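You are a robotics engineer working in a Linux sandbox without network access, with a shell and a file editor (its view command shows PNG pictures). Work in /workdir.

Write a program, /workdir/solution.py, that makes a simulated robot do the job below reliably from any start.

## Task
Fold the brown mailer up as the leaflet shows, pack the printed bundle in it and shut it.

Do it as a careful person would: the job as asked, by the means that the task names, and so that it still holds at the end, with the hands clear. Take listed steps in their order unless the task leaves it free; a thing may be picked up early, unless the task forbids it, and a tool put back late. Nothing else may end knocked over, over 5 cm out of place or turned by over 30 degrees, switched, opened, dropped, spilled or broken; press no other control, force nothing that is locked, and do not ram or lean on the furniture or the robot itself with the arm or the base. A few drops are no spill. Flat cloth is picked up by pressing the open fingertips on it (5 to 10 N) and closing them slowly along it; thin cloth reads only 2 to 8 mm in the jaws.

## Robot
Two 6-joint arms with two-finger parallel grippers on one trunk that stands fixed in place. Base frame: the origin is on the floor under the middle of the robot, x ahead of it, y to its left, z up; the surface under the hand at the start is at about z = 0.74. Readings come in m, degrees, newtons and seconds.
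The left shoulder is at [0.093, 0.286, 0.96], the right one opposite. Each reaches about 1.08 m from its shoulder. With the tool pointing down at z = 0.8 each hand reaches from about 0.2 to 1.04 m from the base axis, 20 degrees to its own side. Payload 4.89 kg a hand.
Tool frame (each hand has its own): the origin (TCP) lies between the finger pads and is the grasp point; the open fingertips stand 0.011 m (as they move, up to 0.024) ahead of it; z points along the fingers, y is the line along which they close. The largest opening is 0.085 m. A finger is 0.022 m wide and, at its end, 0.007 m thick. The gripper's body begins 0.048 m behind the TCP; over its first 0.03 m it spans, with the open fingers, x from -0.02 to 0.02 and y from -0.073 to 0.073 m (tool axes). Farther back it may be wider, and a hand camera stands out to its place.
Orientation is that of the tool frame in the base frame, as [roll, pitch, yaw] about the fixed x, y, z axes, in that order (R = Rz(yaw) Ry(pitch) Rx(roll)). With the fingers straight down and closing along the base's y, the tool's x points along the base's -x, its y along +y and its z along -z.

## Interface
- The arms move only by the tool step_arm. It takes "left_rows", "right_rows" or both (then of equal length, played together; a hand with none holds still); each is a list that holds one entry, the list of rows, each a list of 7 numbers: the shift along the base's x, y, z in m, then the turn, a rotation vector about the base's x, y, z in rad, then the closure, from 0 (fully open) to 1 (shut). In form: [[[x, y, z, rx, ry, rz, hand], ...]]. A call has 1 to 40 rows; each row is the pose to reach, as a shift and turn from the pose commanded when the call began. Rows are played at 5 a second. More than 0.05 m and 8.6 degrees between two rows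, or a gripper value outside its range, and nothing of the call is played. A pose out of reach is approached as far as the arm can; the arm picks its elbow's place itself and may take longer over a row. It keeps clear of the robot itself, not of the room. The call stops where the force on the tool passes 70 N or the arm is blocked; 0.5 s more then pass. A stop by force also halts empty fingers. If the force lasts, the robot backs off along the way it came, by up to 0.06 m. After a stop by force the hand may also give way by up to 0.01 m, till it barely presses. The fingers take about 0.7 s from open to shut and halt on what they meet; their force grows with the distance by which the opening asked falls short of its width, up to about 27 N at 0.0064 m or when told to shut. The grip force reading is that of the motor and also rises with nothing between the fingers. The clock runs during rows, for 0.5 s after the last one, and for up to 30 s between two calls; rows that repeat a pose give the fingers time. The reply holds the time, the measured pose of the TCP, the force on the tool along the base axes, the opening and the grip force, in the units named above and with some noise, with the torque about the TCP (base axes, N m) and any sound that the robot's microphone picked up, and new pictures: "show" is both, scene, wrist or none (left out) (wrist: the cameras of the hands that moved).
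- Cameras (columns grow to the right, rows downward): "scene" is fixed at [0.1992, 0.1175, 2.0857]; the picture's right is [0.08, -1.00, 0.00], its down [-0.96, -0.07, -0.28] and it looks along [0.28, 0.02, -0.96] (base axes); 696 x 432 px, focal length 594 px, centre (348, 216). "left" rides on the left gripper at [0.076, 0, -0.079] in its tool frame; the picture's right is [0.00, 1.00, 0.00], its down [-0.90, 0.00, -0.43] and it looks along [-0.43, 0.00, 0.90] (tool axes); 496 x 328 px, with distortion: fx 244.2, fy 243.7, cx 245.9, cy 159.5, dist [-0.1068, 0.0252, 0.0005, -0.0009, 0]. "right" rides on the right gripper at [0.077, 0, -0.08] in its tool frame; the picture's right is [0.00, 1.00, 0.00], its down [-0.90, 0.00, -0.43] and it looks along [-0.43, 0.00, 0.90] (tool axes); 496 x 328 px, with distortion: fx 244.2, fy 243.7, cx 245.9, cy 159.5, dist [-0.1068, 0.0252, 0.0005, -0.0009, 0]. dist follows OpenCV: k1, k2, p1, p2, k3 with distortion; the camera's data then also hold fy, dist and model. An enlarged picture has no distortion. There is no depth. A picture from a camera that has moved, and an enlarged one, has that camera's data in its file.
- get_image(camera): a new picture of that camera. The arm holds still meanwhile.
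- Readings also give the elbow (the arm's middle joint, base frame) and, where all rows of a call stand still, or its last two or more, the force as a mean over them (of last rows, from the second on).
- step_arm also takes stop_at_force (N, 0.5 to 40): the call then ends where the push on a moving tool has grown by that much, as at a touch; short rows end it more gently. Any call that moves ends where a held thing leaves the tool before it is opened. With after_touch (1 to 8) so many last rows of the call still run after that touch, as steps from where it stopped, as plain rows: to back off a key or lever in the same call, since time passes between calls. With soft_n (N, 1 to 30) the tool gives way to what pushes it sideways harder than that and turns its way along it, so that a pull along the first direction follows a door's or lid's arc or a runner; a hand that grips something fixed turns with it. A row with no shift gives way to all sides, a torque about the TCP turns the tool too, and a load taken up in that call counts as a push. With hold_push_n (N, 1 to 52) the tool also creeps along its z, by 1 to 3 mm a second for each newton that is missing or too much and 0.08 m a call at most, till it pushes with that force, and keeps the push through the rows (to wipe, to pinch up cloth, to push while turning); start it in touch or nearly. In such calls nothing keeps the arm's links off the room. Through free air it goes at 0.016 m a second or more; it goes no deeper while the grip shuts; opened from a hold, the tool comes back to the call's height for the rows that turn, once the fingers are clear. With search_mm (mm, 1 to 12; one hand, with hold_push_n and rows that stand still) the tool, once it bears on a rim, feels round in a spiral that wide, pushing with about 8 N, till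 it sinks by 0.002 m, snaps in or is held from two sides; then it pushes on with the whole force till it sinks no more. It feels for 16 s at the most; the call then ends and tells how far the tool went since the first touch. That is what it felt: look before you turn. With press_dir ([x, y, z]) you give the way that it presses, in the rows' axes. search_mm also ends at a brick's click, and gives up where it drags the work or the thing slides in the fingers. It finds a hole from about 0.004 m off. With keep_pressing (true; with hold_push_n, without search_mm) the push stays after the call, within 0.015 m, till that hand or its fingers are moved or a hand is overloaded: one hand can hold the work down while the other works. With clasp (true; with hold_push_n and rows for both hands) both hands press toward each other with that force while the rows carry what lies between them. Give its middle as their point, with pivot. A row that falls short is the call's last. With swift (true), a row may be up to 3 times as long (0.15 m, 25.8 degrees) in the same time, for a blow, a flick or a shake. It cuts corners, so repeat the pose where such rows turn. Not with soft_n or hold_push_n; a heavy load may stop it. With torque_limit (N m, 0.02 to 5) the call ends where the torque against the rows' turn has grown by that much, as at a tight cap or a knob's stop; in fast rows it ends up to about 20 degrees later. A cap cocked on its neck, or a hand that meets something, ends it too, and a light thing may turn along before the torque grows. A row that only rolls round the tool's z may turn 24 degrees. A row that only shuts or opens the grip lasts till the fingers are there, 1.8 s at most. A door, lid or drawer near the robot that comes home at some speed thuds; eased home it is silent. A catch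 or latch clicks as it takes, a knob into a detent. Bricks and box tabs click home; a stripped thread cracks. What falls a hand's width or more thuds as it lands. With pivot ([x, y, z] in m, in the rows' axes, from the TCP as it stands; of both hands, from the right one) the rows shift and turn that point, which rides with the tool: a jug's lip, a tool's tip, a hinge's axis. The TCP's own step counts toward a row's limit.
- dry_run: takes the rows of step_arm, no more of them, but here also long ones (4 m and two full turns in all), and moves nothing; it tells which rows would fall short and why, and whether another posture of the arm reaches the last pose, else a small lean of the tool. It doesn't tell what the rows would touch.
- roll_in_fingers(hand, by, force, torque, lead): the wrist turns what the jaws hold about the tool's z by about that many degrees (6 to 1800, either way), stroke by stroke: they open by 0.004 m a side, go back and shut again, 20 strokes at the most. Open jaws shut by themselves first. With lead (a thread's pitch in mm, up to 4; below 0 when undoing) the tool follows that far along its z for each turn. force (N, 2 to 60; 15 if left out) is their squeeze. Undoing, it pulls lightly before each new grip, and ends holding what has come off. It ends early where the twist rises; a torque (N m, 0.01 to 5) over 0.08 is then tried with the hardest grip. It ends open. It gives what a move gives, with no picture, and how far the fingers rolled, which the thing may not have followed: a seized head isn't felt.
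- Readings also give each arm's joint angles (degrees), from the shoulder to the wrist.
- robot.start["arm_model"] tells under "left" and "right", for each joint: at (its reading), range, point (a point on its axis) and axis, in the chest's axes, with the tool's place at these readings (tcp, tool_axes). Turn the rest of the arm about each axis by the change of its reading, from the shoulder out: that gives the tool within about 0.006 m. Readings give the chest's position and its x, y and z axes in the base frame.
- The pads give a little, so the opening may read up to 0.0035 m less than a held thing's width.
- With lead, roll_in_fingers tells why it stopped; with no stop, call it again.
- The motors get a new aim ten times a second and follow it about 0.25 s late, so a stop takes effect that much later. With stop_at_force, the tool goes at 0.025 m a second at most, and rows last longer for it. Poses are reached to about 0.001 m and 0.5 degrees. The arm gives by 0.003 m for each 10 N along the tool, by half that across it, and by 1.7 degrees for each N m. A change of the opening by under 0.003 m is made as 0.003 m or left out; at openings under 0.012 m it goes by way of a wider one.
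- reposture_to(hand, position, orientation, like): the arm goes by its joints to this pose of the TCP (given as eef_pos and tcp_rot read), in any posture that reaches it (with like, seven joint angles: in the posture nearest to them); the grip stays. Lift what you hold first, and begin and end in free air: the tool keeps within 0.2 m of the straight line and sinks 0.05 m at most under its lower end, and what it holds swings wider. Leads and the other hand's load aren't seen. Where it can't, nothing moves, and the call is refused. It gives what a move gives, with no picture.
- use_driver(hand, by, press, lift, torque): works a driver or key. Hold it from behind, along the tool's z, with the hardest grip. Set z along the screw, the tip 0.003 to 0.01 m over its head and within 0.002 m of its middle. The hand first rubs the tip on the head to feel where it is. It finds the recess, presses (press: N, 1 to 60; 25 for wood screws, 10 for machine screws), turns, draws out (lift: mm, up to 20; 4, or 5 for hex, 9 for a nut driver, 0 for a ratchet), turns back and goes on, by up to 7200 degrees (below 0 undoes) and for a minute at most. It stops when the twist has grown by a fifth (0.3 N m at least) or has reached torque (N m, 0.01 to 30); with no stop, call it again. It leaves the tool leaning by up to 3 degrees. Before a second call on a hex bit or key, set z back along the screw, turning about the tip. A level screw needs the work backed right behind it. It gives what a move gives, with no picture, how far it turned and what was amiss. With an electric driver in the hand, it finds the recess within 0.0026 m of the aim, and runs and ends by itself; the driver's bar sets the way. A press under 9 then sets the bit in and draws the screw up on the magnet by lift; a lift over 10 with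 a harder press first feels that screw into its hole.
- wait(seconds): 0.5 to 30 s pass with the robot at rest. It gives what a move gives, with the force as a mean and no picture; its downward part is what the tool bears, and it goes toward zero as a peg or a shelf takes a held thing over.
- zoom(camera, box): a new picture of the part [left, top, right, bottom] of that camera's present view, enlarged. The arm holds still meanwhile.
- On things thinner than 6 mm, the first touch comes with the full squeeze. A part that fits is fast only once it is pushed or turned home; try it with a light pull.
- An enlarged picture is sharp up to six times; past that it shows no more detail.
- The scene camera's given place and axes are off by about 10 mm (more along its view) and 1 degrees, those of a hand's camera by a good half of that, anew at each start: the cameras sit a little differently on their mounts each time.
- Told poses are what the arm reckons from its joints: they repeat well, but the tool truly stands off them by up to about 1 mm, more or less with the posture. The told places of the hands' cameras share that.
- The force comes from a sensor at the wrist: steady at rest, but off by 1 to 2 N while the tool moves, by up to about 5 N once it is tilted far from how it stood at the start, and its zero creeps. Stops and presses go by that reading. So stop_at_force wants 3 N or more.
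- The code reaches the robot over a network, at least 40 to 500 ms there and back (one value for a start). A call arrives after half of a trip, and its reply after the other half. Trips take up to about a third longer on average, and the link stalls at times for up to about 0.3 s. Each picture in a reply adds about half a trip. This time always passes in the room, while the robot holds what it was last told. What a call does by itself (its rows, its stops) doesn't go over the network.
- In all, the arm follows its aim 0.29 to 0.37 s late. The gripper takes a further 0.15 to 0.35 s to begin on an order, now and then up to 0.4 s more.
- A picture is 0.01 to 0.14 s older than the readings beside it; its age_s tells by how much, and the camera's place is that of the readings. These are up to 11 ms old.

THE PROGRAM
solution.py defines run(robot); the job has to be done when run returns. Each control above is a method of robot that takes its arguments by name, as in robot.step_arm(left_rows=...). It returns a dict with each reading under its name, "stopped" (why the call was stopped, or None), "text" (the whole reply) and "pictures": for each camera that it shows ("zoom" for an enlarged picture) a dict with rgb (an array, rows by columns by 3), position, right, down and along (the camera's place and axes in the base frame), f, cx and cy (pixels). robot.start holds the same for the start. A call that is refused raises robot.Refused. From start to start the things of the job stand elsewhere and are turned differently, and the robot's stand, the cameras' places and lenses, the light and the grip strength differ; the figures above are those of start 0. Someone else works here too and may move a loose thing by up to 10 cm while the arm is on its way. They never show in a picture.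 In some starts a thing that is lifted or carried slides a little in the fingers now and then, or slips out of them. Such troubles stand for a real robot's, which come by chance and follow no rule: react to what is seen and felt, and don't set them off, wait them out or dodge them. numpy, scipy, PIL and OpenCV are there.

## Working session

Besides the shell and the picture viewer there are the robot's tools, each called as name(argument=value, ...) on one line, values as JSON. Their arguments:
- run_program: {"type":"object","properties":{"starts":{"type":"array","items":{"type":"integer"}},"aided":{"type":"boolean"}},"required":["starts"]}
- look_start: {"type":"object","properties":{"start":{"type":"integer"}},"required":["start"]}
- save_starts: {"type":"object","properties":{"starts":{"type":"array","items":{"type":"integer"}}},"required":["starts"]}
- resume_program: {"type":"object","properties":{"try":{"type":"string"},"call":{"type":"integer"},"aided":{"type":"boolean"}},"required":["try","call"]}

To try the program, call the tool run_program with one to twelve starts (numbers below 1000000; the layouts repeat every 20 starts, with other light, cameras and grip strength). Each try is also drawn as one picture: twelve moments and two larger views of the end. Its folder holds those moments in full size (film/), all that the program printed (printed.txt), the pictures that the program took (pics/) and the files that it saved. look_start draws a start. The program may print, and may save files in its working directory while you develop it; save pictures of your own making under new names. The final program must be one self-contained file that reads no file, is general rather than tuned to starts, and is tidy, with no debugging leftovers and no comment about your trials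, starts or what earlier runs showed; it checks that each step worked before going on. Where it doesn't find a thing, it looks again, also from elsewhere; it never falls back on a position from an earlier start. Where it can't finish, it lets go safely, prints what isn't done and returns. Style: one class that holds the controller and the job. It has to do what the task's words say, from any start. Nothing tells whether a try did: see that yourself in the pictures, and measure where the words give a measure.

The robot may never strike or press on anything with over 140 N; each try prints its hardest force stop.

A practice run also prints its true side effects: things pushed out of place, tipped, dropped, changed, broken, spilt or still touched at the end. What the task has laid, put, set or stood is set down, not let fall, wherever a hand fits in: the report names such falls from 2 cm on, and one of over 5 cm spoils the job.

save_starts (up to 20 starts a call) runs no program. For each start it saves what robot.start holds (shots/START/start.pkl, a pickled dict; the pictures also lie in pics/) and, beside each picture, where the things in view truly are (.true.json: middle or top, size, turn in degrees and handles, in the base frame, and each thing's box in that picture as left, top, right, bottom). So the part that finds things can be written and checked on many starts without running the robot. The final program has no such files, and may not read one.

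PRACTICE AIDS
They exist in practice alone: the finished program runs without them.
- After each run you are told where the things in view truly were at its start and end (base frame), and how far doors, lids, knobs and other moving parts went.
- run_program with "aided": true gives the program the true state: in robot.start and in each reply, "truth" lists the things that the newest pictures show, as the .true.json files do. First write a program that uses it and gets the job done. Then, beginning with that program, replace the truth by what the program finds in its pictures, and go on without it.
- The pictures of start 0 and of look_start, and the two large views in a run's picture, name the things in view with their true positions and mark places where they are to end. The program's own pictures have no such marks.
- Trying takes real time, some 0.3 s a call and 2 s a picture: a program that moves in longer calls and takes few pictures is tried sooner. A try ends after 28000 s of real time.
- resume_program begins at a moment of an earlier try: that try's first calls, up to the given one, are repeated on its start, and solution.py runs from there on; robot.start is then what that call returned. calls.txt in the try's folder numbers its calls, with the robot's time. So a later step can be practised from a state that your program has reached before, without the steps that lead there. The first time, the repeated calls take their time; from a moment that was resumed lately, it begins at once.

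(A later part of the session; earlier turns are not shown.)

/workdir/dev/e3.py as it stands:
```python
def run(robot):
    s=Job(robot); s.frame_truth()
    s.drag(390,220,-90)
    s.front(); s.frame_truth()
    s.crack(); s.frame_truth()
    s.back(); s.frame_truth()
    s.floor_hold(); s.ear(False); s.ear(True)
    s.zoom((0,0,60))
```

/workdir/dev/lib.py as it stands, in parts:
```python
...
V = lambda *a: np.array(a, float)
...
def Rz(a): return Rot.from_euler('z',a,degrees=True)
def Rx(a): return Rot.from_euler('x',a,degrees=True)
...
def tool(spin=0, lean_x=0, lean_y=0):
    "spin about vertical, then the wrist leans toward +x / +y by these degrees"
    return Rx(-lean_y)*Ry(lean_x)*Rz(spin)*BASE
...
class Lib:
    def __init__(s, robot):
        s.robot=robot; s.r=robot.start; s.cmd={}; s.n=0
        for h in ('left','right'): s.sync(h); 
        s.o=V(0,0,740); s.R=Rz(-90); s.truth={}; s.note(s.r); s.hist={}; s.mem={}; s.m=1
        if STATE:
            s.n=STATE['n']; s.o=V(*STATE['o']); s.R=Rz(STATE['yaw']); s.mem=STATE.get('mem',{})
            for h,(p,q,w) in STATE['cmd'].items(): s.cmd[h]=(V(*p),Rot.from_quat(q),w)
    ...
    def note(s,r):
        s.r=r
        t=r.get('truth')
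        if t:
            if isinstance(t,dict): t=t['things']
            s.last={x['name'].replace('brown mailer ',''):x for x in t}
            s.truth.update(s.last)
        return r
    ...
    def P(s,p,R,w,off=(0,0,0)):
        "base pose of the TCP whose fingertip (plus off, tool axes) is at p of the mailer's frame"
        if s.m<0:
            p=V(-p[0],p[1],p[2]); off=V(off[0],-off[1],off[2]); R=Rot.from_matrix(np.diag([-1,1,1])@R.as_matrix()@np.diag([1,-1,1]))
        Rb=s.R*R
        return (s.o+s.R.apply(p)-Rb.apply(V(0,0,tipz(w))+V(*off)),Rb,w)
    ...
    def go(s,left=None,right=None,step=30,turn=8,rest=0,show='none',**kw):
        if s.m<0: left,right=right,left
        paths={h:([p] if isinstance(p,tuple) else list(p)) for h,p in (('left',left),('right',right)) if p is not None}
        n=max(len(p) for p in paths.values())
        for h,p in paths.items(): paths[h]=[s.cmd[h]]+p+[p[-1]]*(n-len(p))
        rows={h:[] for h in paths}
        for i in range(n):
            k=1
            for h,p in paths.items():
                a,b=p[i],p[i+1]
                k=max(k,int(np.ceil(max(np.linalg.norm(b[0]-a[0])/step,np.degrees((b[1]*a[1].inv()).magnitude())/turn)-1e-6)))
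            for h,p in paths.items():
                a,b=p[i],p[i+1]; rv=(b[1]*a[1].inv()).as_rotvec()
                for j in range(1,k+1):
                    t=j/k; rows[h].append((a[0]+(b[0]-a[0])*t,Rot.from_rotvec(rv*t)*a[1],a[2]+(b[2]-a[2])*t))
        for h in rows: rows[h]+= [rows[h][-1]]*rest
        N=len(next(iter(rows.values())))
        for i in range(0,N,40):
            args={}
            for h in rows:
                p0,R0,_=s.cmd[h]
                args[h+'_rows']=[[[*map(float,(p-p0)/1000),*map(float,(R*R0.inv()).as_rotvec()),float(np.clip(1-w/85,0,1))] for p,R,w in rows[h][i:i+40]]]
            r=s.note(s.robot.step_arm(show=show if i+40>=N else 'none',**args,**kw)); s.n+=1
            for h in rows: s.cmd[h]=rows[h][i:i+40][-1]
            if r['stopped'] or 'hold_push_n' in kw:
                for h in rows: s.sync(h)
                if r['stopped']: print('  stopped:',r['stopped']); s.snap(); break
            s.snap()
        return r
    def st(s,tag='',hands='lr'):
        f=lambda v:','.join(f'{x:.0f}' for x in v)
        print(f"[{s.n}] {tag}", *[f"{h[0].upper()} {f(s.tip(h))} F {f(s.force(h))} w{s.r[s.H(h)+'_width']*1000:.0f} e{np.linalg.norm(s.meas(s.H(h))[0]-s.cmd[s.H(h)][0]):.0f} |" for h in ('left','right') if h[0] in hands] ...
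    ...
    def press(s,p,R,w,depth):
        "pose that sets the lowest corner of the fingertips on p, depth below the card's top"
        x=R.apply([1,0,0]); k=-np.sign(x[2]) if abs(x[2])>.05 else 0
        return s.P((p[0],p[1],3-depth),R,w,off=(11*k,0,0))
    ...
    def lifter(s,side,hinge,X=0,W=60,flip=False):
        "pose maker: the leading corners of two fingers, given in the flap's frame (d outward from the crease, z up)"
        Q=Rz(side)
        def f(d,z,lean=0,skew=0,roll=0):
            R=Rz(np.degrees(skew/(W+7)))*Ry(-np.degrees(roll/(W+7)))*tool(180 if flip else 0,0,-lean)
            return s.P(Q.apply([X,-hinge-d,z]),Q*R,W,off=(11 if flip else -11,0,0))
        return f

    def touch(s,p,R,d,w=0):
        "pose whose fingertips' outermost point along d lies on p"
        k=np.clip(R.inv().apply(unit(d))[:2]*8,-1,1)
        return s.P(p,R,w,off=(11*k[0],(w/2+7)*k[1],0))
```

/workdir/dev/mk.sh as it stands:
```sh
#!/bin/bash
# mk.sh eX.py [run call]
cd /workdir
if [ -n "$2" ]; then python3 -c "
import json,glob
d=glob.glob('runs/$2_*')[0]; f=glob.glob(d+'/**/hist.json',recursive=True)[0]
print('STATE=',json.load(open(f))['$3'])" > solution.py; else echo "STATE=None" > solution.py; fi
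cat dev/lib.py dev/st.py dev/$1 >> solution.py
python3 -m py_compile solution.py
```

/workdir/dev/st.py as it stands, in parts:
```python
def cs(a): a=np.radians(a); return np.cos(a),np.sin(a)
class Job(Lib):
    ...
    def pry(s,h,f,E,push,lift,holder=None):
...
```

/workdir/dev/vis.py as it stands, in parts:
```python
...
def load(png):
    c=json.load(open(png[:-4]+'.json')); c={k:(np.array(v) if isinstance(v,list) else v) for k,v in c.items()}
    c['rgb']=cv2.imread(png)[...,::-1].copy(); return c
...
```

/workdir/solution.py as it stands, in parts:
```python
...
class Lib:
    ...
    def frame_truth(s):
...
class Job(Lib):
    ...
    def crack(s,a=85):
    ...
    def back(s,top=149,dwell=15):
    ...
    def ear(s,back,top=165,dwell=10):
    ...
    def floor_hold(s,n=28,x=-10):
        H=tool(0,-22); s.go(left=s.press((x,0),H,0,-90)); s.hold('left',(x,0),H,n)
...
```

run_program(starts=[4], aided=true)

```text
start 4: the program ran to its end; ended at 172 s after 56 calls; force stops 0; side effects: pk box is still touched; picture: runs/022_start4/film.png
truly, at the start (base frame, m): brown mailer middle [0.452, 0.171, 0.741], turned -97.0 degrees; printed bundle middle [0.529, -0.143, 0.766], turned -156.0 degrees; brown mailer inside top [0.456, 0.17, 0.743], turned -97.0 degrees; bundle board middle [0.529, -0.143, 0.743], turned 114.0 degrees; brown mailer right lid wing middle [0.589, 0.017, 0.741], turned to 0.0 degrees (shut 90.0, open 0.0); brown mailer right back ear middle [0.51, 0.016, 0.741], turned to 0.0 degrees (shut 90.0, open 0.0); brown mailer right inner wall middle [0.425, -0.04, 0.741], turned to 0.0 degrees (shut 90.0, open 0.0); brown mailer right wall top middle [0.429, -0.012, 0.741], turned to 0.0 degrees (shut 90.0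, open 0.0); brown mailer right outer wall middle [0.433, 0.018, 0.741], turned to -0.0 degrees (shut 90.0, open 0.0); brown mailer left back ear middle [0.547, 0.306, 0.741], turned to 0.0 degrees (shut 90.0, open 0.0); brown mailer left lid wing middle [0.623, 0.285, 0.741], turned to 0.0 degrees (shut 90.0, open 0.0); brown mailer left outer wall middle [0.472, 0.324, 0.741], turned to -0.0 degrees (shut 90.0, open 0.0); brown mailer left wall top middle [0.476, 0.353, 0.741], turned to 0.0 degrees (shut 90.0, open 0.0); brown mailer left inner wall middle [0.479, 0.382, 0.741], turned to 0.0 degrees (shut 90.0, open 0.0); brown mailer right front ear middle [0.358, 0.036, 0.741], turned to -0.0 degrees (shut 90.0, open 0.0); mailer leaflet middle [0.826, 0.299, 0.873], turned -84.0 degrees
truly, at the end (base frame, m): brown mailer middle [0.392, 0.215, 0.741], turned -92.0 degrees; printed bundle middle [0.529, -0.143, 0.766], turned -156.0 degrees; brown mailer inside top [0.396, 0.215, 0.743], turned -92.0 degrees; brown mailer front wall middle [0.335, 0.218, 0.767], turned to 78.4 degrees (shut 90.0, open 0.0); brown mailer back wall middle [0.466, 0.213, 0.755], turned to 29.5 degrees (shut 90.0, open 0.0); brown mailer left outer wall middle [0.398, 0.369, 0.742], turned to 0.7 degrees (shut 90.0, open 0.0); brown mailer lid middle [0.533, 0.21, 0.792], turned to -0.1 degrees (shut 90.0, open 0.0); brown mailer left front ear middle [0.337, 0.364, 0.765], turned to -9.5 degrees (shut 90.0, open 0.0); brown mailer left back ear middle [0.471, 0.359, 0.754], turned to 0.1 degrees (shut 90.0, open 0.0); brown mailer right back ear middle [0.46, 0.067, 0.754], turned to 0.0 degrees (shut 90.0, open 0.0); brown mailer left wall top middle [0.399, 0.399, 0.742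], turned to 0.1 degrees (shut 90.0, open 0.0); brown mailer right lid wing middle [0.528, 0.075, 0.792], turned to 0.0 degrees (shut 90.0, open 0.0); brown mailer right wall top middle [0.385, 0.032, 0.742], turned to 0.0 degrees (shut 90.0, open 0.0); brown mailer right inner wall middle [0.384, 0.003, 0.742], turned to -0.0 degrees (shut 90.0, open 0.0); brown mailer right outer wall middle [0.386, 0.062, 0.742], turned to 0.5 degrees (shut 90.0, open 0.0); brown mailer right front ear middle [0.326, 0.072, 0.765], turned to -9.5 degrees (shut 90.0, open 0.0)
truly, parts that move: brown mailer right lid wing turns from 90 (shut) to 0 (open) degrees: 0 at the start, 0 to 0 on the way, 0 at the end; brown mailer right back ear turns from 90 (shut) to 0 (open) degrees: 0 at the start, 0 to 0 on the way, 0 at the end; brown mailer right inner wall turns from 90 (shut) to 0 (open) degrees: 0 at the start, 0 to 0 on the way, -0 at the end; brown mailer right wall top turns from 90 (shut) to 0 (open) degrees: 0 at the start, 0 to 0 on the way, 0 at the end; brown mailer right outer wall turns from 90 (shut) to 0 (open) degrees: -0 at the start, -0 to 2.2 on the way, 0.5 at the end; brown mailer left back ear turns from 90 (shut) to 0 (open) degrees: 0 at the start, 0 to 0.1 on the way, 0.1 at the end; brown mailer left lid wing turns from 90 (shut) to 0 (open) degrees: 0 at the start, 0 to 0.3 on the way, 0.3 at the end; brown mailer left outer wall turns from 90 (shut) to 0 (open) degrees: -0 at the start, -0 to 2.5 on the way, 0.7 at the end
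frame [452. 171. 740.] -97.24
[3] down L -150,20,3 F -0,0,8 w0 e2 | R 150,20,3 F 2,-1,6 w0 e2 | box 0,0,1 y-97 t0 
[4] dragged L -150,22,4 F 1,4,9 w0 e3 | R 150,21,3 F 4,2,6 w0 e3 | box 4,9,2 y-91 t0 
frame [398.7 215.7 740. ] -91.1
[11] edge 52.9 z 0.5 R 1,-118,1 F -0,-8,2 w60 e3 | box -0,0,1 y-91 t0 
[13] A up L -0,8,4 F -0,8,35 w0 e13 | R 1,-118,3 F 0,-7,-0 w60 e3 | box -0,0,1 y-91 t0 FW=6
[14] both R -0,-115,1 F -1,-8,-2 w60 e3 | box -0,0,1 y-91 t0 FW=6
[15] 60 R -0,-86,29 F -0,-8,3 w60 e3 | box -0,0,1 y-91 t0 FW=60
[17] top L -0,8,4 F -3,5,37 w0 e12 | R 0,-31,24 F 2,-10,6 w60 e4 | box -0,0,1 y-91 t0 FW=144 LFE=-23 RFE=-23
[18] off box -0,0,1 y-91 t0 FW=86 LFE=-10 RFE=-10
frame [398.6 215.8 740. ] -91.12
[24] pinched R 50,-53,18 F 0,2,0 w3 e0 | box -0,0,2 y-91 t0 FW=85 RFE=-10
[25] cracked R 50,41,111 F 1,-5,-2 w3 e2 | box 0,40,52 y-91 t76 FW=71 BW=76 LFE=-10 RFE=-10 LOW=2 ROW=2
[28] down R 50,-34,66 F 1,-0,0 w3 e57 | box -0,6,26 y-91 t28 FW=80 BW=32 LFE=-10 RFE=-10 LOW=1 ROW=1
[31] free L 71,212,71 F -0,-0,1 w0 e10 | box 1,1,29 y-92 t32 FW=78 BW=31 LFE=-10 RFE=-10 LOW=1 ROW=1
frame [400.2 215.2 740. ] -92.02
[35] 70 L 71,117,154 F -0,1,1 w0 e10 | box 0,-0,29 y-92 t32 FW=78 BW=31 RFE=-10 ROW=1
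[36] 85 L 71,60,29 F -1,-0,2 w0 e10 | box 0,-0,29 y-92 t32 FW=78 BW=31 RFE=-10 ROW=1
[37] top L 71,21,14 F 0,0,2 w0 e10 | R 145,27,51 F 2,1,3 w0 e58 | box 0,-5,21 y-92 t22 FW=78 BW=31 LFE=-10 RFE=-10 LOW=1 ROW=1
[38] top L 71,22,14 F -0,0,1 w0 e10 | box 0,-5,21 y-92 t22 FW=78 BW=31 LFE=-10 RFE=-10 LOW=1 ROW=1
[39] off box 0,-1,29 y-92 t31 FW=78 BW=31 RFE=-10 ROW=1
frame [399.4 215.2 740. ] -92.02
[46] 90 R 123,8,74 F 1,0,0 w0 e58 | box 0,-8,1 y-92 t0 FW=78 BW=30 LFE=-10 RFE=-10 LOW=1 ROW=0
[48] top R 89,-1,74 F 1,1,0 w0 e57 | box 0,-8,1 y-92 t0 FW=78 BW=30 LFE=-10 RFE=-10 LOW=1 ROW=0
[49] off box 0,-8,1 y-92 t0 FW=78 BW=30 LFE=-10 RFE=-10 LOW=1 ROW=0
[52] 90 R 135,41,70 F 1,0,-1 w0 e58 | box 0,-7,1 y-92 t0 FW=78 BW=30 LFE=-10 RFE=-10 LOW=1 ROW=0
[54] top R 97,54,69 F 1,1,0 w0 e58 | box 0,-7,1 y-92 t0 FW=78 BW=30 LFE=-10 RFE=-10 LOW=1 ROW=0
[55] off box 0,-7,1 y-92 t0 FW=78 BW=30 LFE=-10 RFE=-10 LOW=1 ROW=0
```

```bash
cd /workdir; cat > dev/e2.py <<'E'
def run(robot):
    s=Job(robot); a=85
    def pinch(g,a,w,r=16,X=50,dz=0):
        gc,gs=cs(g); c,n=cs(a+g); return s.P((X,51.3-102.6*gc-r*c,1.5+102.6*gs+r*n+dz),Rx(90-a-g)*tool(90,15),w)
    H=tool(-90,-20,35); hp=(-45,70)
    s.go(left=[s.press(hp,H,0,-10),s.P((-110,130,170),tool(-120,-15,30),0)]); s.st(); print(s.r['text'][:300], s.r['left_joint angles'])
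    r=s.go(right=[pinch(g,a-g*.2,0) for g in (28,19,9,0)]+[pinch(0,a,0,dz=-2)],step=12,turn=6,left=s.P((-110,170,230),tool(-180,0,20),0)); s.st('down')
    print(r['text'][:1500]); print([k for k in r])
E
dev/mk.sh e2.py 022 26
```

```text
(no output)
```

resume_program(try="022_start4", call=26, aided=true)

```text
start 4: the program ran to its end; ended at 72 s after 2 calls; force stops 0; side effects: pk box front is still touched; picture: runs/023_start4/film.png
truly, at the start (base frame, m): brown mailer middle [0.452, 0.171, 0.741], turned -97.0 degrees; printed bundle middle [0.529, -0.143, 0.766], turned -156.0 degrees; brown mailer inside top [0.456, 0.17, 0.743], turned -97.0 degrees; bundle board middle [0.529, -0.143, 0.743], turned 114.0 degrees; brown mailer right lid wing middle [0.589, 0.017, 0.741], turned to 0.0 degrees (shut 90.0, open 0.0); brown mailer right back ear middle [0.51, 0.016, 0.741], turned to 0.0 degrees (shut 90.0, open 0.0); brown mailer right inner wall middle [0.425, -0.04, 0.741], turned to 0.0 degrees (shut 90.0, open 0.0); brown mailer right wall top middle [0.429, -0.012, 0.741], turned to 0.0 degrees (shut 90.0, open 0.0); brown mailer right outer wall middle [0.433, 0.018, 0.741], turned to -0.0 degrees (shut 90.0, open 0.0); brown mailer left back ear middle [0.547, 0.306, 0.741], turned to 0.0 degrees (shut 90.0, open 0.0); brown mailer left lid wing middle [0.623, 0.285, 0.741], turned to 0.0 degrees (shut 90.0, open 0.0); brown mailer left outer wall middle [0.472, 0.324, 0.741], turned to -0.0 degrees (shut 90.0, open 0.0); brown mailer left wall top middle [0.476, 0.353, 0.741], turned to 0.0 degrees (shut 90.0, open 0.0); brown mailer left inner wall middle [0.479, 0.382, 0.741], turned to 0.0 degrees (shut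 90.0, open 0.0); brown mailer right front ear middle [0.358, 0.036, 0.741], turned to -0.0 degrees (shut 90.0, open 0.0); mailer leaflet middle [0.826, 0.299, 0.873], turned -84.0 degrees
truly, at the end (base frame, m): brown mailer middle [0.405, 0.216, 0.766], turned -91.0 degrees; printed bundle middle [0.529, -0.143, 0.766], turned -156.0 degrees; brown mailer inside top [0.409, 0.216, 0.766], turned -91.0 degrees; brown mailer front wall middle [0.368, 0.217, 0.815], turned to 80.1 degrees (shut 90.0, open 0.0); brown mailer right front ear middle [0.361, 0.071, 0.816], turned to -9.5 degrees (shut 90.0, open 0.0); brown mailer right outer wall middle [0.402, 0.062, 0.767], turned to 1.0 degrees (shut 90.0, open 0.0); brown mailer right wall top middle [0.402, 0.032, 0.768], turned to 0.0 degrees (shut 90.0, open 0.0); brown mailer back wall middle [0.477, 0.214, 0.744], turned to 31.8 degrees (shut 90.0, open 0.0); brown mailer right back ear middle [0.473, 0.068, 0.744], turned to 0.0 degrees (shut 90.0, open 0.0); brown mailer right inner wall middle [0.402, 0.003, 0.768], turned to -0.0 degrees (shut 90.0, open 0.0); brown mailer left front ear middle [0.367, 0.363, 0.815], turned to -9.5 degrees (shut 90.0, open 0.0); brown mailer lid middle [0.553, 0.213, 0.749], turned to 0.4 degrees (shut 90.0, open 0.0); brown mailer right lid wing middle [0.551, 0.078, 0.75], turned to 0.0 degrees (shut 90.0, open 0.0); brown mailer left outer wall middle [0.409, 0.37, 0.766], turned to 1.1 degrees (shut 90.0, open 0.0); brown mailer left lid wing middle [0.557, 0.348, 0.749], turned to 0.3 degrees (shut 90.0, open 0.0); brown mailer left back ear middle [0.479, 0.361, 0.744], turned to 0.1 degrees (shut 90.0, open 0.0)
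truly, parts that move: brown mailer right lid wing turns from 90 (shut) to 0 (open) degrees: 0 at the start, 0 to 0 on the way, 0 at the end; brown mailer right back ear turns from 90 (shut) to 0 (open) degrees: 0 at the start, 0 to 0 on the way, 0 at the end; brown mailer right inner wall turns from 90 (shut) to 0 (open) degrees: 0 at the start, 0 to 0 on the way, -0 at the end; brown mailer right wall top turns from 90 (shut) to 0 (open) degrees: 0 at the start, 0 to 0 on the way, 0 at the end; brown mailer right outer wall turns from 90 (shut) to 0 (open) degrees: -0 at the start, -0 to 2.2 on the way, 1 at the end; brown mailer left back ear turns from 90 (shut) to 0 (open) degrees: 0 at the start, 0 to 0.1 on the way, 0.1 at the end; brown mailer left lid wing turns from 90 (shut) to 0 (open) degrees: 0 at the start, 0 to 0.3 on the way, 0.3 at the end; brown mailer left outer wall turns from 90 (shut) to 0 (open) degrees: -0 at the start, -0 to 2.5 on the way, 1.1 at the end
[27]  L -110,130,171 F -1,1,2 w0 e1 | R 50,-23,79 F 1,-1,-1 w3 e0 | box -0,11,33 y-91 t37 FW=79 BW=36 LFE=-10 RFE=-10 LOW=1 ROW=1
t: 69.4
left_eef_pos: [0.5421, 0.3293, 0.9306]
left_tcp_rot: [-159.2, 26.3, 67.8]
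left_contact_force: [1.2, 0.8, 1.6]
left_ft_torque: [-0.04, -0.03, -0.01]
left_width: 0.0
left_grasp_force: 34.5
left_joint angles: [-10.0, 20.4, 0.0, 95.6, 84.2, 80.7, -129.8]
left_elbow: [0.2069, 0.439, 1.3578]
right [-10.0, 20.4, 0.0, 95.6, 84.2, 80.7, -129.8]
[28] down L -109,164,221 F 0,0,1 w0 e10 | R 50,-34,66 F 1,-0,0 w3 e57 | box -0,6,26 y-91 t28 FW=80 BW=32 LFE=-10 RFE=-10 LOW=1 ROW=1
t: 72.2
left_eef_pos: [0.5741, 0.3214, 0.9835]
left_tcp_rot: [-177.5, 22.0, 8.4]
left_contact_force: [0.0, 0.0, 0.8]
left_ft_torque: [-0.03, -0.09, 0.0]
left_width: 0.0
left_grasp_force: 34.3
left_joint angles: [-3.6, 18.1, 0.0, 89.5, 85.4, 90.7, -175.5]
left_elbow: [0.1918, 0.421, 1.3641]
left hand out of reach, approached as far as the arm can: row 10 (row 10: joint 6 at its end (1 is at the shoulder); short by 0.004 m and 4.0 degrees)
right_eef_pos: [0.3706, 0.1605, 0.828]
right_tcp_rot: [161.3, 14.4, -96.0]
right_contact_force: [-0.5, -1.2, 0.2]
right_ft_torque: [0.31, -0.04, -0.03]
right_width: 0.0027
right_grasp_force: 38.6
right_joint angles: [41.4, 33.4, 0.0, 98.1, 128.8, 66.7, -45.5]
right_elbow: [0.2309, -0.26, 1.3151]
left joints allow a turn about the tool's z of: [0.0, -350.0]
right joints allow a turn about the tool's z of: [220.0, -130.0]
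chest position: [-0.0001, -0.0, 0.9599]
chest axes: [[1.0, 0.0, 0.0], [0.0, 1.0, 0.0001], [0.0, -0.0001, 1.0]]
['stopped', 'text', 't', 'left_eef_pos', 'left_tcp_rot', 'left_contact_force', 'left_ft_torque', 'left_width', 'left_grasp_force', 'left_joint angles', 'left_elbow', 'left hand out of reach, approached as far as the arm can', 'right_eef_pos', 'right_tcp_rot', 'right_contact_force', 'right_ft_torque', 'right_width', 'right_grasp_force', 'right_joint angles', 'right_elbow', "left joints allow a turn about the tool's z of", "right joints allow a turn about the tool's z of", 'chest position', 'chest axes', 'truth', 'pictures']
```

```bash
cd /workdir
python3 - <<'E'
import pickle,numpy as np
np.set_printoptions(precision=4,suppress=True)
for n in (4,):
    s=pickle.load(open(f'shots/{n}/start.pkl','rb'))
    print([k for k in s]); 
    for h in ('left','right'):
        print(h, s['arm_model'][h] if h=='right' else '')
E
```

```text
['stopped', 'text', 't', 'left_eef_pos', 'left_tcp_rot', 'left_contact_force', 'left_ft_torque', 'left_width', 'left_grasp_force', 'left_joint angles', 'left_elbow', 'right_eef_pos', 'right_tcp_rot', 'right_contact_force', 'right_ft_torque', 'right_width', 'right_grasp_force', 'right_joint angles', 'right_elbow', 'chest position', 'chest axes', 'pictures', 'arm_model']
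left 
right {'at': [21.06, 16.37, 0.0, 96.63, 112.98, 89.99, 21.01], 'range': [[-170.0, 170.0], [-95.0, 112.0], [0.0, 0.0], [2.0, 164.0], [-66.0, 273.0], [-170.0, 170.0], [-175.0, 175.0]], 'point': [[0.06, -0.42, 0.0], [0.0104, -0.2912, 0.0], [0.0104, -0.2912, 0.0], [0.1693, -0.3704, 0.4078], [0.506, -0.2407, 0.2546], [0.4604, -0.1222, 0.2546], [0.5536, -0.0863, 0.1546]], 'axis': [[0.0, 0.0, 1.0], [-0.3594, 0.9332, 0.0], [0.0, 0.0, 0.0], [-0.3594, 0.9332, 0.0], [0.3594, -0.9332, 0.0], [-0.9332, -0.3594, 0.0002], [-0.0002, 0.0, -1.0]], 'slides': [False, False, False, False, False, False, False], 'tcp': [0.5536, -0.0863, 0.0126], 'tool_axes': [[-1.0, -0.001, 0.0002], [-0.001, 1.0, 0.0], [-0.0002, 0.0, -1.0]]}
```

```bash
cd /workdir; cat > dev/fake.py <<'E'
"""kinematic stand-in for the robot: joint limits, reach and arm-to-arm clearance of a planned sequence"""
import numpy as np, pickle, sys, io, contextlib
from scipy.spatial.transform import Rotation as Rot
class Arm:
    def __init__(s,m):
        k=[0,1,3,4,5,6]; s.q0=np.radians(np.array(m['at'])[k]); s.rng=np.radians(np.array(m['range'])[k])
        s.p=np.array(m['point'])[k]+[0,0,.96]; s.a=np.array(m['axis'],float)[k]; s.a/=np.linalg.norm(s.a,axis=1)[:,None]
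        s.t=np.array(m['tcp'])+[0,0,.96]; s.R=Rot.from_matrix(np.array(m['tool_axes']).T).as_matrix(); s.q=s.q0.copy()
    def fk(s,q):
        R=np.eye(3); t=np.zeros(3); P=[]; A=[]
        for i in range(6):
            P.append(R@s.p[i]+t); A.append(R@s.a[i]); r=Rot.from_rotvec(s.a[i]*(q[i]-s.q0[i])).as_matrix()
            t=t+R@(s.p[i]-r@s.p[i]); R=R@r
        return R@s.t+t,R@s.R,np.array(P),np.array(A)
    def ik(s,p,R):
        q=s.q.copy()
        for _ in range(30):
            t,r,P,A=s.fk(q); e=np.r_[p-t,Rot.from_matrix(R@r.T).as_rotvec()*.3]
            if np.linalg.norm(e)<1e-5: break
            J=np.vstack([np.cross(A,t-P).T,A.T*.3]); q=q+np.clip(np.linalg.solve(J.T@J+1e-5*np.eye(6),J.T@e),-.2,.2)
        d=np.degrees(np.abs(q-s.q).max()); s.q=q; return np.linalg.norm(e),d
    def balls(s):
        t,r,P,A=s.fk(s.q); z=r[:,2]; B=[]
        def seg(a,b,rad,n): B.extend(np.r_[a+(b-a)*u,rad] for u in np.linspace(0,1,n))
        seg(P[1],P[2],.06,8); e=P[2]+A[2]*((P[3]-P[2])@A[2]); seg(P[2],e,.06,2); seg(e,P[3],.045,8); seg(P[3],P[4],.045,3); seg(P[4],P[5],.045,3)
        seg(P[5]+z*-.03,t-z*.10,.04,4); seg(t-z*.075-r[:,1]*.04,t-z*.075+r[:,1]*.04,.025,3); seg(t-z*.04,t+z*.01,.013,3)
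        c=t+r[:,0]*.076-z*.079; seg(c,c,.022,1)
        return np.array(B)
class Fake:
    class Refused(Exception): pass
    def __init__(s,n=4):
        s.start=pickle.load(open(f'/workdir/shots/{n}/start.pkl','rb')); s.arm={h:Arm(s.start['arm_model'][h]) for h in ('left','right')}
        s.cmd={h:(np.array(s.start[h+'_eef_pos']),Rot.from_euler('xyz',s.start[h+'_tcp_rot'],degrees=True)) for h in s.arm}; s.w={h:.085 for h in s.arm}; s.n=0; s.t=0; s.log=[]
    def reply(s):
        r={'stopped':None,'text':'','pictures':{},'t':s.t}
        for h,(p,R) in s.cmd.items(): r.update({h+'_eef_pos':p,h+'_tcp_rot':R.as_euler('xyz',degrees=True),h+'_width':s.w[h],h+'_contact_force':np.zeros(3),h+'_ft_torque':np.zeros(3),h+'_grasp_force':0,h+'_joint angles':np.insert(np.degrees(s.arm[h].q),2,0)})
        return r
    def step_arm(s,left_rows=None,right_rows=None,**k):
        s.n+=1; rows={h:r[0] for h,r in (('left',left_rows),('right',right_rows)) if r}; c0=dict(s.cmd); bad={}
        who=[f.function for f in __import__('inspect').stack()[2:4]]
        def note(k,v): bad[k]=min(bad.get(k,1e9),v)
        for i in range(len(next(iter(rows.values())))):
            s.t+=.2
            for h in rows:
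                r=rows[h][i]; p=c0[h][0]+r[:3]; R=Rot.from_rotvec(r[3:6])*c0[h][1]; s.cmd[h]=(p,R); s.w[h]=.085*(1-r[6]); a=s.arm[h]
                e,d=a.ik(p,R.as_matrix())
                if e>1e-3: note(h+' unreachable',-e*1000)
                if d>25: note(h+' jump',-d)
                m=np.degrees(np.minimum(a.q-a.rng[:,0],a.rng[:,1]-a.q))
                for j in np.where(m<np.array([5,5,18,5,5,6]))[0]: note(f'{h} j{j+1}',m[j])
                if abs(np.sin(a.q[4]))<.25: note(h+' wrist-sing',np.degrees(np.arcsin(abs(np.sin(a.q[4])))))
            L,R_=s.arm['left'].balls(),s.arm['right'].balls()
            D=np.linalg.norm(L[:,None,:3]-R_[None,:,:3],axis=2)-L[:,None,3]-R_[None,:,3]
            if D.min()<.025: i_,j_=np.unravel_index(D.argmin(),D.shape); note('arms',D.min()*1000); bad['at']=i_+j_/100
            for h,B in (('left',L),('right',R_)):
                B=B[10:]; z=(B[:-4,2]-B[:-4,3]-.74).min()*1000
                if z<20: note(h+' table',z)
                c=np.hypot(np.maximum(B[:,0]-.16,0),np.maximum(B[:,2]-.797,0))-B[:,3]
                if c.min()<.02: note(h+' beam',c.min()*1000)
        s.t+=.7
        if bad: s.log.append(f'call {s.n} {who}: '+', '.join(f'{k} {v:.2f}' if k=='at' else f'{k} {v:.0f}' for k,v in bad.items()))
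        return s.reply()
    def wait(s,seconds): s.n+=1; s.t+=seconds; return s.reply()
    def zoom(s,**k): s.n+=1; return s.reply()
    def get_image(s,**k): s.n+=1; return s.reply()
if __name__=='__main__':
    sys.path.insert(0,'/workdir'); import solution as S, os; os.chdir('/tmp')
    for xy in sys.argv[1:]:
        x,y=map(float,xy.split(','))
        def ft(s): s.o=S.V(x,y,740); s.R=S.Rz(-90)
        S.Lib.frame_truth=ft; S.Lib.snap=lambda s:0; S.Job.drag=lambda *a:0
        f=Fake()
        with contextlib.redirect_stdout(io.StringIO()): S.run(f)
        print('==',xy,f.n,'calls',round(f.t),'s'); print(*f.log,sep='\n')
E
python3 - <<'E'
t=open('/workdir/dev/lib.py').read()
t=t.replace("""            if r['stopped'] or 'hold_push_n' in kw:
""","""            short=[f'{k}: {v}' for k,v in r.items() if 'out of reach' in k]
            if short: raise RuntimeError(f'call {s.n}: {short}')
            if r['stopped'] or 'hold_push_n' in kw:
""")
open('/workdir/dev/lib.py','w').write(t)
t=open('/workdir/dev/st.py').read()
t=t.replace("left=s.P((-110,170,230),tool(-180,0,20),0)","left=s.P((-60,190,230),tool(-145,0,20),0)").replace("tool(-180,0","tool(-163,0")
open('/workdir/dev/st.py','w').write(t)
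E
dev/mk.sh e3.py; time python3 dev/fake.py 399,215 310,200 310,280 440,200 440,280
```

```text
Traceback (most recent call last):
  File "/workdir/dev/fake.py", line 73, in <module>
    with contextlib.redirect_stdout(io.StringIO()): S.run(f)
                                                    ~~~~~^^^
  File "/workdir/solution.py", line 215, in run
    s.front(); s.frame_truth()
    ~~~~~~~^^
  File "/workdir/solution.py", line 163, in front
    E,z0=s.pry('right',f,53.1,10,6,dict(left=s.press((0,2),L,0,10)))
         ~~~~~^^^^^^^^^^^^^^^^^^^^^^^^^^^^^^^^^^^^^^^^^^^^^^^^^^^^^^
  File "/workdir/solution.py", line 153, in pry
    E=E+9-(s.meas(s.H(h))[0]-a)@(b-a)-3; s.st(f'edge {E:.1f} z {z:.1f}',h[0])
                                         ~~~~^^^^^^^^^^^^^^^^^^^^^^^^^^^^^^^^
  File "/workdir/solution.py", line 98, in st
    print(f"[{s.n}] {tag}", *[f"{h[0].upper()} {f(s.tip(h))} F {f(s.force(h))} w{s.r[s.H(h)+'_width']*1000:.0f} e{np.linalg.norm(s.meas(s.H(h))[0]-s.cmd[s.H(h)][0]):.0f} |" for h in ('left','right') if h[0] in hands],s.angs())
                                                                                                                                                                                                                         ~~~~~~^^
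  File "/workdir/solution.py", line 100, in angs
    m=s.last.get('brown mailer')
      ^^^^^^
AttributeError: 'Job' object has no attribute 'last'

real	0m0.788s
user	0m0.742s
sys	0m0.074s
```

```bash
cd /workdir; sed -i "s/s.truth={}; s.note(s.r)/s.truth={}; s.last={}; s.note(s.r)/" dev/lib.py; dev/mk.sh e3.py; time python3 dev/fake.py 399,215 310,200 310,280 440,200 440,280
```

```text
== 399,215 51 calls 154 s
call 11 ['front', 'run']: arms 21, at 28.27
call 13 ['front', 'run']: arms 22, at 28.27
call 37 ['hold', 'floor_hold']: left j3 16
call 38 ['hold', 'floor_hold']: left j3 16
== 310,200 51 calls 155 s
call 1 ['front', 'run']: right beam 15
call 2 ['hold', 'front']: right beam 15
call 3 ['hold', 'front']: right beam 15
call 4 ['pry', 'front']: right beam 13
call 5 ['pry', 'front']: right beam 13
call 6 ['pry', 'front']: right beam 13
call 7 ['pry', 'front']: right beam 17
call 8 ['pry', 'front']: right beam 19
call 9 ['pry', 'front']: right beam 18
call 10 ['front', 'run']: right beam 2
call 11 ['front', 'run']: arms 21, at 28.27
call 13 ['front', 'run']: arms 22, at 28.27
call 36 ['floor_hold', 'run']: left j3 10
call 37 ['hold', 'floor_hold']: left j3 4
call 38 ['hold', 'floor_hold']: left j3 3
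== 310,280 51 calls 155 s
call 1 ['front', 'run']: arms 0, at 0.34, right beam 15
call 2 ['hold', 'front']: arms 0, at 0.34, right beam 15
call 3 ['hold', 'front']: arms 0, at 0.34, right beam 15
call 4 ['pry', 'front']: arms 8, at 0.22, right beam 13
call 5 ['pry', 'front']: arms 16, at 0.22, right beam 13
call 6 ['pry', 'front']: arms 16, at 0.22, right beam 13
call 7 ['pry', 'front']: right beam 17
call 8 ['pry', 'front']: arms 17, at 1.20, right beam 19
call 9 ['pry', 'front']: arms 18, at 1.20, right beam 18
call 10 ['front', 'run']: arms -10, at 0.22, right beam 2
call 11 ['front', 'run']: arms 13, at 28.27
call 13 ['front', 'run']: arms 3, at 0.34
call 14 ['front', 'run']: arms 3, at 0.34
call 15 ['crack', 'run']: arms 4, at 0.34
call 36 ['floor_hold', 'run']: left j3 9
call 37 ['hold', 'floor_hold']: left j3 1
call 38 ['hold', 'floor_hold']: left j3 0
== 440,200 51 calls 154 s
call 11 ['front', 'run']: arms 21, at 28.27
call 13 ['front', 'run']: arms 22, at 28.27
== 440,280 51 calls 154 s
call 11 ['front', 'run']: arms 21, at 28.27
call 13 ['front', 'run']: arms 22, at 28.27
real	0m3.543s
user	0m3.625s
sys	0m0.084s
```

```bash
cd /workdir; cat > dev/e2.py <<'E'
def run(robot):
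    s=Job(robot); s.frame_truth()
    s.crack(); s.frame_truth()
    s.back(); s.frame_truth()
    s.floor_hold(); s.ear(False); s.ear(True)
    s.zoom((0,0,60))
E
dev/mk.sh e2.py 022 19; grep -n "" runs/022_start4/calls.txt | sed -n 17,21p
```

```text
17:17 45.2 s wait
18:18 48.8 s step_arm
19:19 50.1 s step_arm
20:20 53.6 s step_arm
21:21 55.8 s step_arm
```

resume_program(try="022_start4", call=19, aided=true)

```text
start 4: the program ran to its end; ended at 173 s after 38 calls; force stops 0; side effects: pk box is still touched; picture: runs/024_start4/film.png
truly, at the start (base frame, m): brown mailer middle [0.452, 0.171, 0.741], turned -97.0 degrees; printed bundle middle [0.529, -0.143, 0.766], turned -156.0 degrees; brown mailer inside top [0.456, 0.17, 0.743], turned -97.0 degrees; bundle board middle [0.529, -0.143, 0.743], turned 114.0 degrees; brown mailer right lid wing middle [0.589, 0.017, 0.741], turned to 0.0 degrees (shut 90.0, open 0.0); brown mailer right back ear middle [0.51, 0.016, 0.741], turned to 0.0 degrees (shut 90.0, open 0.0); brown mailer right inner wall middle [0.425, -0.04, 0.741], turned to 0.0 degrees (shut 90.0, open 0.0); brown mailer right wall top middle [0.429, -0.012, 0.741], turned to 0.0 degrees (shut 90.0, open 0.0); brown mailer right outer wall middle [0.433, 0.018, 0.741], turned to -0.0 degrees (shut 90.0, open 0.0); brown mailer left back ear middle [0.547, 0.306, 0.741], turned to 0.0 degrees (shut 90.0, open 0.0); brown mailer left lid wing middle [0.623, 0.285, 0.741], turned to 0.0 degrees (shut 90.0, open 0.0); brown mailer left outer wall middle [0.472, 0.324, 0.741], turned to -0.0 degrees (shut 90.0, open 0.0); brown mailer left wall top middle [0.476, 0.353, 0.741], turned to 0.0 degrees (shut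 90.0, open 0.0); brown mailer left inner wall middle [0.479, 0.382, 0.741], turned to 0.0 degrees (shut 90.0, open 0.0); brown mailer right front ear middle [0.358, 0.036, 0.741], turned to -0.0 degrees (shut 90.0, open 0.0); mailer leaflet middle [0.826, 0.299, 0.873], turned -84.0 degrees
truly, at the end (base frame, m): brown mailer middle [0.401, 0.217, 0.741], turned -90.0 degrees; printed bundle middle [0.529, -0.143, 0.766], turned -156.0 degrees; brown mailer inside top [0.405, 0.217, 0.743], turned -90.0 degrees; brown mailer front wall middle [0.346, 0.217, 0.768], turned to 82.1 degrees (shut 90.0, open 0.0); brown mailer back wall middle [0.457, 0.216, 0.768], turned to 79.4 degrees (shut 90.0, open 0.0); brown mailer right lid wing middle [0.47, 0.081, 0.843], turned to -0.3 degrees (shut 90.0, open 0.0); brown mailer lid middle [0.471, 0.216, 0.843], turned to 0.1 degrees (shut 90.0, open 0.0); brown mailer right front ear middle [0.367, 0.089, 0.769], turned to 78.5 degrees (shut 90.0, open 0.0); brown mailer right back ear middle [0.434, 0.093, 0.77], turned to 90.0 degrees (shut 90.0, open 0.0); brown mailer right wall top middle [0.4, 0.033, 0.742], turned to 0.3 degrees (shut 90.0, open 0.0); brown mailer right inner wall middle [0.4, 0.004, 0.742], turned to -0.0 degrees (shut 90.0, open 0.0); brown mailer right outer wall middle [0.4, 0.063, 0.742], turned to 0.0 degrees (shut 90.0, open 0.0); brown mailer left outer wall middle [0.401, 0.371, 0.742], turned to 0.0 degrees (shut 90.0, open 0.0); brown mailer left back ear middle [0.458, 0.363, 0.766], turned to -0.6 degrees (shut 90.0, open 0.0); brown mailer left front ear middle [0.343, 0.363, 0.766], turned to -9.5 degrees (shut 90.0, open 0.0); brown mailer left lid wing middle [0.472, 0.352,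 0.843], turned to 0.2 degrees (shut 90.0, open 0.0)
truly, parts that move: brown mailer right lid wing turns from 90 (shut) to 0 (open) degrees: 0 at the start, -0.3 to 0 on the way, -0.3 at the end; brown mailer right back ear turns from 90 (shut) to 0 (open) degrees: 0 at the start, -12.3 to 151 on the way, 90 at the end; brown mailer right inner wall turns from 90 (shut) to 0 (open) degrees: 0 at the start, 0 to 0 on the way, -0 at the end; brown mailer right wall top turns from 90 (shut) to 0 (open) degrees: 0 at the start, 0 to 0.3 on the way, 0.3 at the end; brown mailer right outer wall turns from 90 (shut) to 0 (open) degrees: -0 at the start, -0 to 2.2 on the way, 0 at the end; brown mailer left back ear turns from 90 (shut) to 0 (open) degrees: 0 at the start, -12.3 to 0.1 on the way, -0.6 at the end; brown mailer left lid wing turns from 90 (shut) to 0 (open) degrees: 0 at the start, 0 to 0.2 on the way, 0.2 at the end; brown mailer left outer wall turns from 90 (shut) to 0 (open) degrees: -0 at the start, -0 to 2.5 on the way, 0 at the end
frame [398.6 215.8 740. ] -91.12
[24] pinched R 50,-53,18 F -1,3,0 w3 e0 | box -0,0,2 y-91 t0 FW=85 RFE=-10
[25] cracked R 50,41,111 F 1,-5,-2 w3 e2 | box 0,40,52 y-91 t76 FW=71 BW=76 LFE=-10 RFE=-10 LOW=2 ROW=2
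[28] down R 50,-52,18 F 1,1,4 w3 e3 | box -0,1,2 y-91 t0 FW=85 BW=31 LFE=-10 RFE=-10 LOW=1 ROW=1
[31] free L 73,219,79 F -0,0,1 w0 e1 | box -0,0,2 y-91 t0 FW=85 BW=33 LFE=-10 RFE=-10 LOW=1 ROW=1
frame [399.2 215.6 740. ] -91.39
[35] 70 L 73,123,161 F -1,1,0 w0 e1 | box -0,-0,2 y-91 t0 FW=85 BW=66 L=6 TF=0 RFE=-10
[36] 85 L 73,68,38 F 0,5,3 w0 e2 | box -0,-0,1 y-91 t0 FW=85 BW=82 L=1 TF=0 RFE=-10
[37] top L 74,32,27 F 0,8,11 w0 e6 | R 144,-10,12 F 2,-1,33 w0 e10 | box -0,-0,1 y-91 t0 FW=85 BW=138 L=2 TF=0 LBE=-3 RFE=-10 RBE=-4
[38] top L 74,31,25 F -1,6,8 w0 e4 | box -0,-0,1 y-91 t0 FW=85 BW=142 L=2 TF=0 LBE=-12 RFE=-10 RBE=-12
[39] off box -0,-0,2 y-91 t0 FW=85 BW=84 L=1 TF=0 LBE=-1 RFE=-10 RBE=-1
frame [398.7 215.7 740. ] -91.12
[46] 90 R 132,-22,23 F 2,-0,1 w0 e1 | box -1,2,1 y-90 t0 FW=93 BW=83 L=1 LFE=-10 LBE=-1 RFE=105 RBE=-1
[48] top R 99,-31,23 F 1,1,0 w0 e1 | box -1,2,1 y-90 t0 FW=80 BW=83 L=1 LFE=-10 LBE=-1 RFE=163 RBE=-1
[49] off box -1,2,1 y-90 t0 FW=80 BW=83 L=1 LFE=-10 LBE=-1 RFE=97 RBE=-1
[52] 90 R 136,21,22 F 2,2,1 w0 e1 | box -1,2,1 y-90 t0 FW=80 BW=88 LFE=-10 LBE=-1 RFE=97 RBE=88
[54] top R 97,34,23 F 0,0,2 w0 e1 | box -1,2,1 y-90 t0 FW=83 BW=79 LFE=-10 LBE=-1 RFE=97 RBE=151
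[55] off box -1,2,1 y-90 t0 FW=82 BW=79 LFE=-10 LBE=-1 RFE=78 RBE=90
```

```bash
cd /workdir; python3 - <<'E'
t=open('/workdir/dev/lib.py').read()
t=t.replace("""        s.r=r
        t=r.get('truth')""","""        s.r=r
        for k,v in r.items():
            if not k.startswith(('left','right','chest')) and k not in ('stopped','text','t','truth','pictures','arm_model'): print('   *',k,str(v)[:150])
        t=r.get('truth')""")
open('/workdir/dev/lib.py','w').write(t)
t=open('/workdir/dev/st.py').read()
t+='''    def side_up(s):
        f=s.lifter(90,183.6,flip=True)
        s.go(right=[s.P((230,-10,110),tool(0),60),f(62,70,0,6)])
        E,z0=s.pry('right',f,52.4,8,6)
        def edge(a,h,l,i=3.5): c,n=cs(a); lc,ls=cs(l); return f((E-i)*c-h*ls,z0+(E-i)*n-h*lc,l)
        for k in ((14,6,8),(22,6,15),(32,8,22),(45,12,32),(52,20,45)): s.go(right=edge(*k),step=6); s.st(str(k[0]),'r')
        def arc(a,r,l): c,n=cs(a); return f(r*c-56.4,1.5+r*n,l)
        for k in ((14,76,50),(25,72,50),(45,70,48),(70,70,45)): s.go(right=arc(*k),step=8); s.st(str(k[0]),'r')
        s.go(right=[arc(50,70,48),arc(25,72,50),arc(15,120,45),arc(30,160,20)],step=15); s.st('off','')
    def side_roll(s):
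        def arc(a,r,l): c,n=cs(a); return s.touch((127.2+r*c,0,1.5+r*n),tool(0,l),(-1,0,0))
        s.go(right=[arc(28,160,15),arc(14,125,30),arc(22,85,35)])
        s.go(right=[arc(40,85,33),arc(60,85,28),arc(80,85,20)],step=12); s.st('80','r')
        def roll(p,sl,w=None):
            c,n=cs(p); hc,hn=cs(p/2); x=127.2-6.7*hn-sl*n-1.5*-c; z=54.6+6.7*hc+sl*c+1.5*n
            if p<90: x+=7
            w=128.9-x if w is None else w
            return s.P((x+w/2,0,z),tool(),w)
        for k in ((20,30,20),(45,33,35),(70,35,50),(95,35,50),(115,35,42),(130,35),(145,35),(160,36),(172,38)): s.go(right=roll(*k),step=8,rest=1); s.st(str(k[0]),'r')
        s.go(right=s.P((123.9,0,14),tool(),0),rest=3); s.st('pinch','r')
        s.go(right=s.P((123.9,0,14),tool(),22),rest=3); s.st('open','r')
'''
open('/workdir/dev/st.py','w').write(t)
E
cat > dev/e2.py <<'E'
def run(robot):
    s=Job(robot); s.frame_truth()
    s.side_up(); s.side_roll()
    s.go(right=[s.P((123.9,0,120),tool(),22),s.P((123.9,60,150),tool(0,10,-10),22)][:1],show='wrist'); s.st('end','')
    s.zoom((100,0,30),120)
E
dev/mk.sh e2.py 024 55;  python3 dev/fake.py 399,215
```

```text
== 399,215 33 calls 67 s
call 1 ['side_up', 'run']: right j6 -12
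call 2 ['pry', 'side_up']: right j6 -12
call 3 ['pry', 'side_up']: right j6 -12
call 4 ['pry', 'side_up']: right j6 -12
call 5 ['pry', 'side_up']: right j6 -13
call 6 ['pry', 'side_up']: right j6 -10
call 7 ['pry', 'side_up']: right j6 3
call 8 ['pry', 'side_up']: right j6 -10
call 9 ['side_up', 'run']: right j6 -4
call 10 ['side_up', 'run']: right j6 -4
call 11 ['side_up', 'run']: right j6 -4
call 12 ['side_up', 'run']: right j6 -9
call 13 ['side_up', 'run']: right j6 -16
call 14 ['side_up', 'run']: right j6 -45
call 15 ['side_up', 'run']: right j6 -47
call 16 ['side_up', 'run']: right j6 -48
call 17 ['side_up', 'run']: right j6 -49
call 18 ['side_up', 'run']: right j6 -49
call 19 ['side_roll', 'run']: right j6 -4
```

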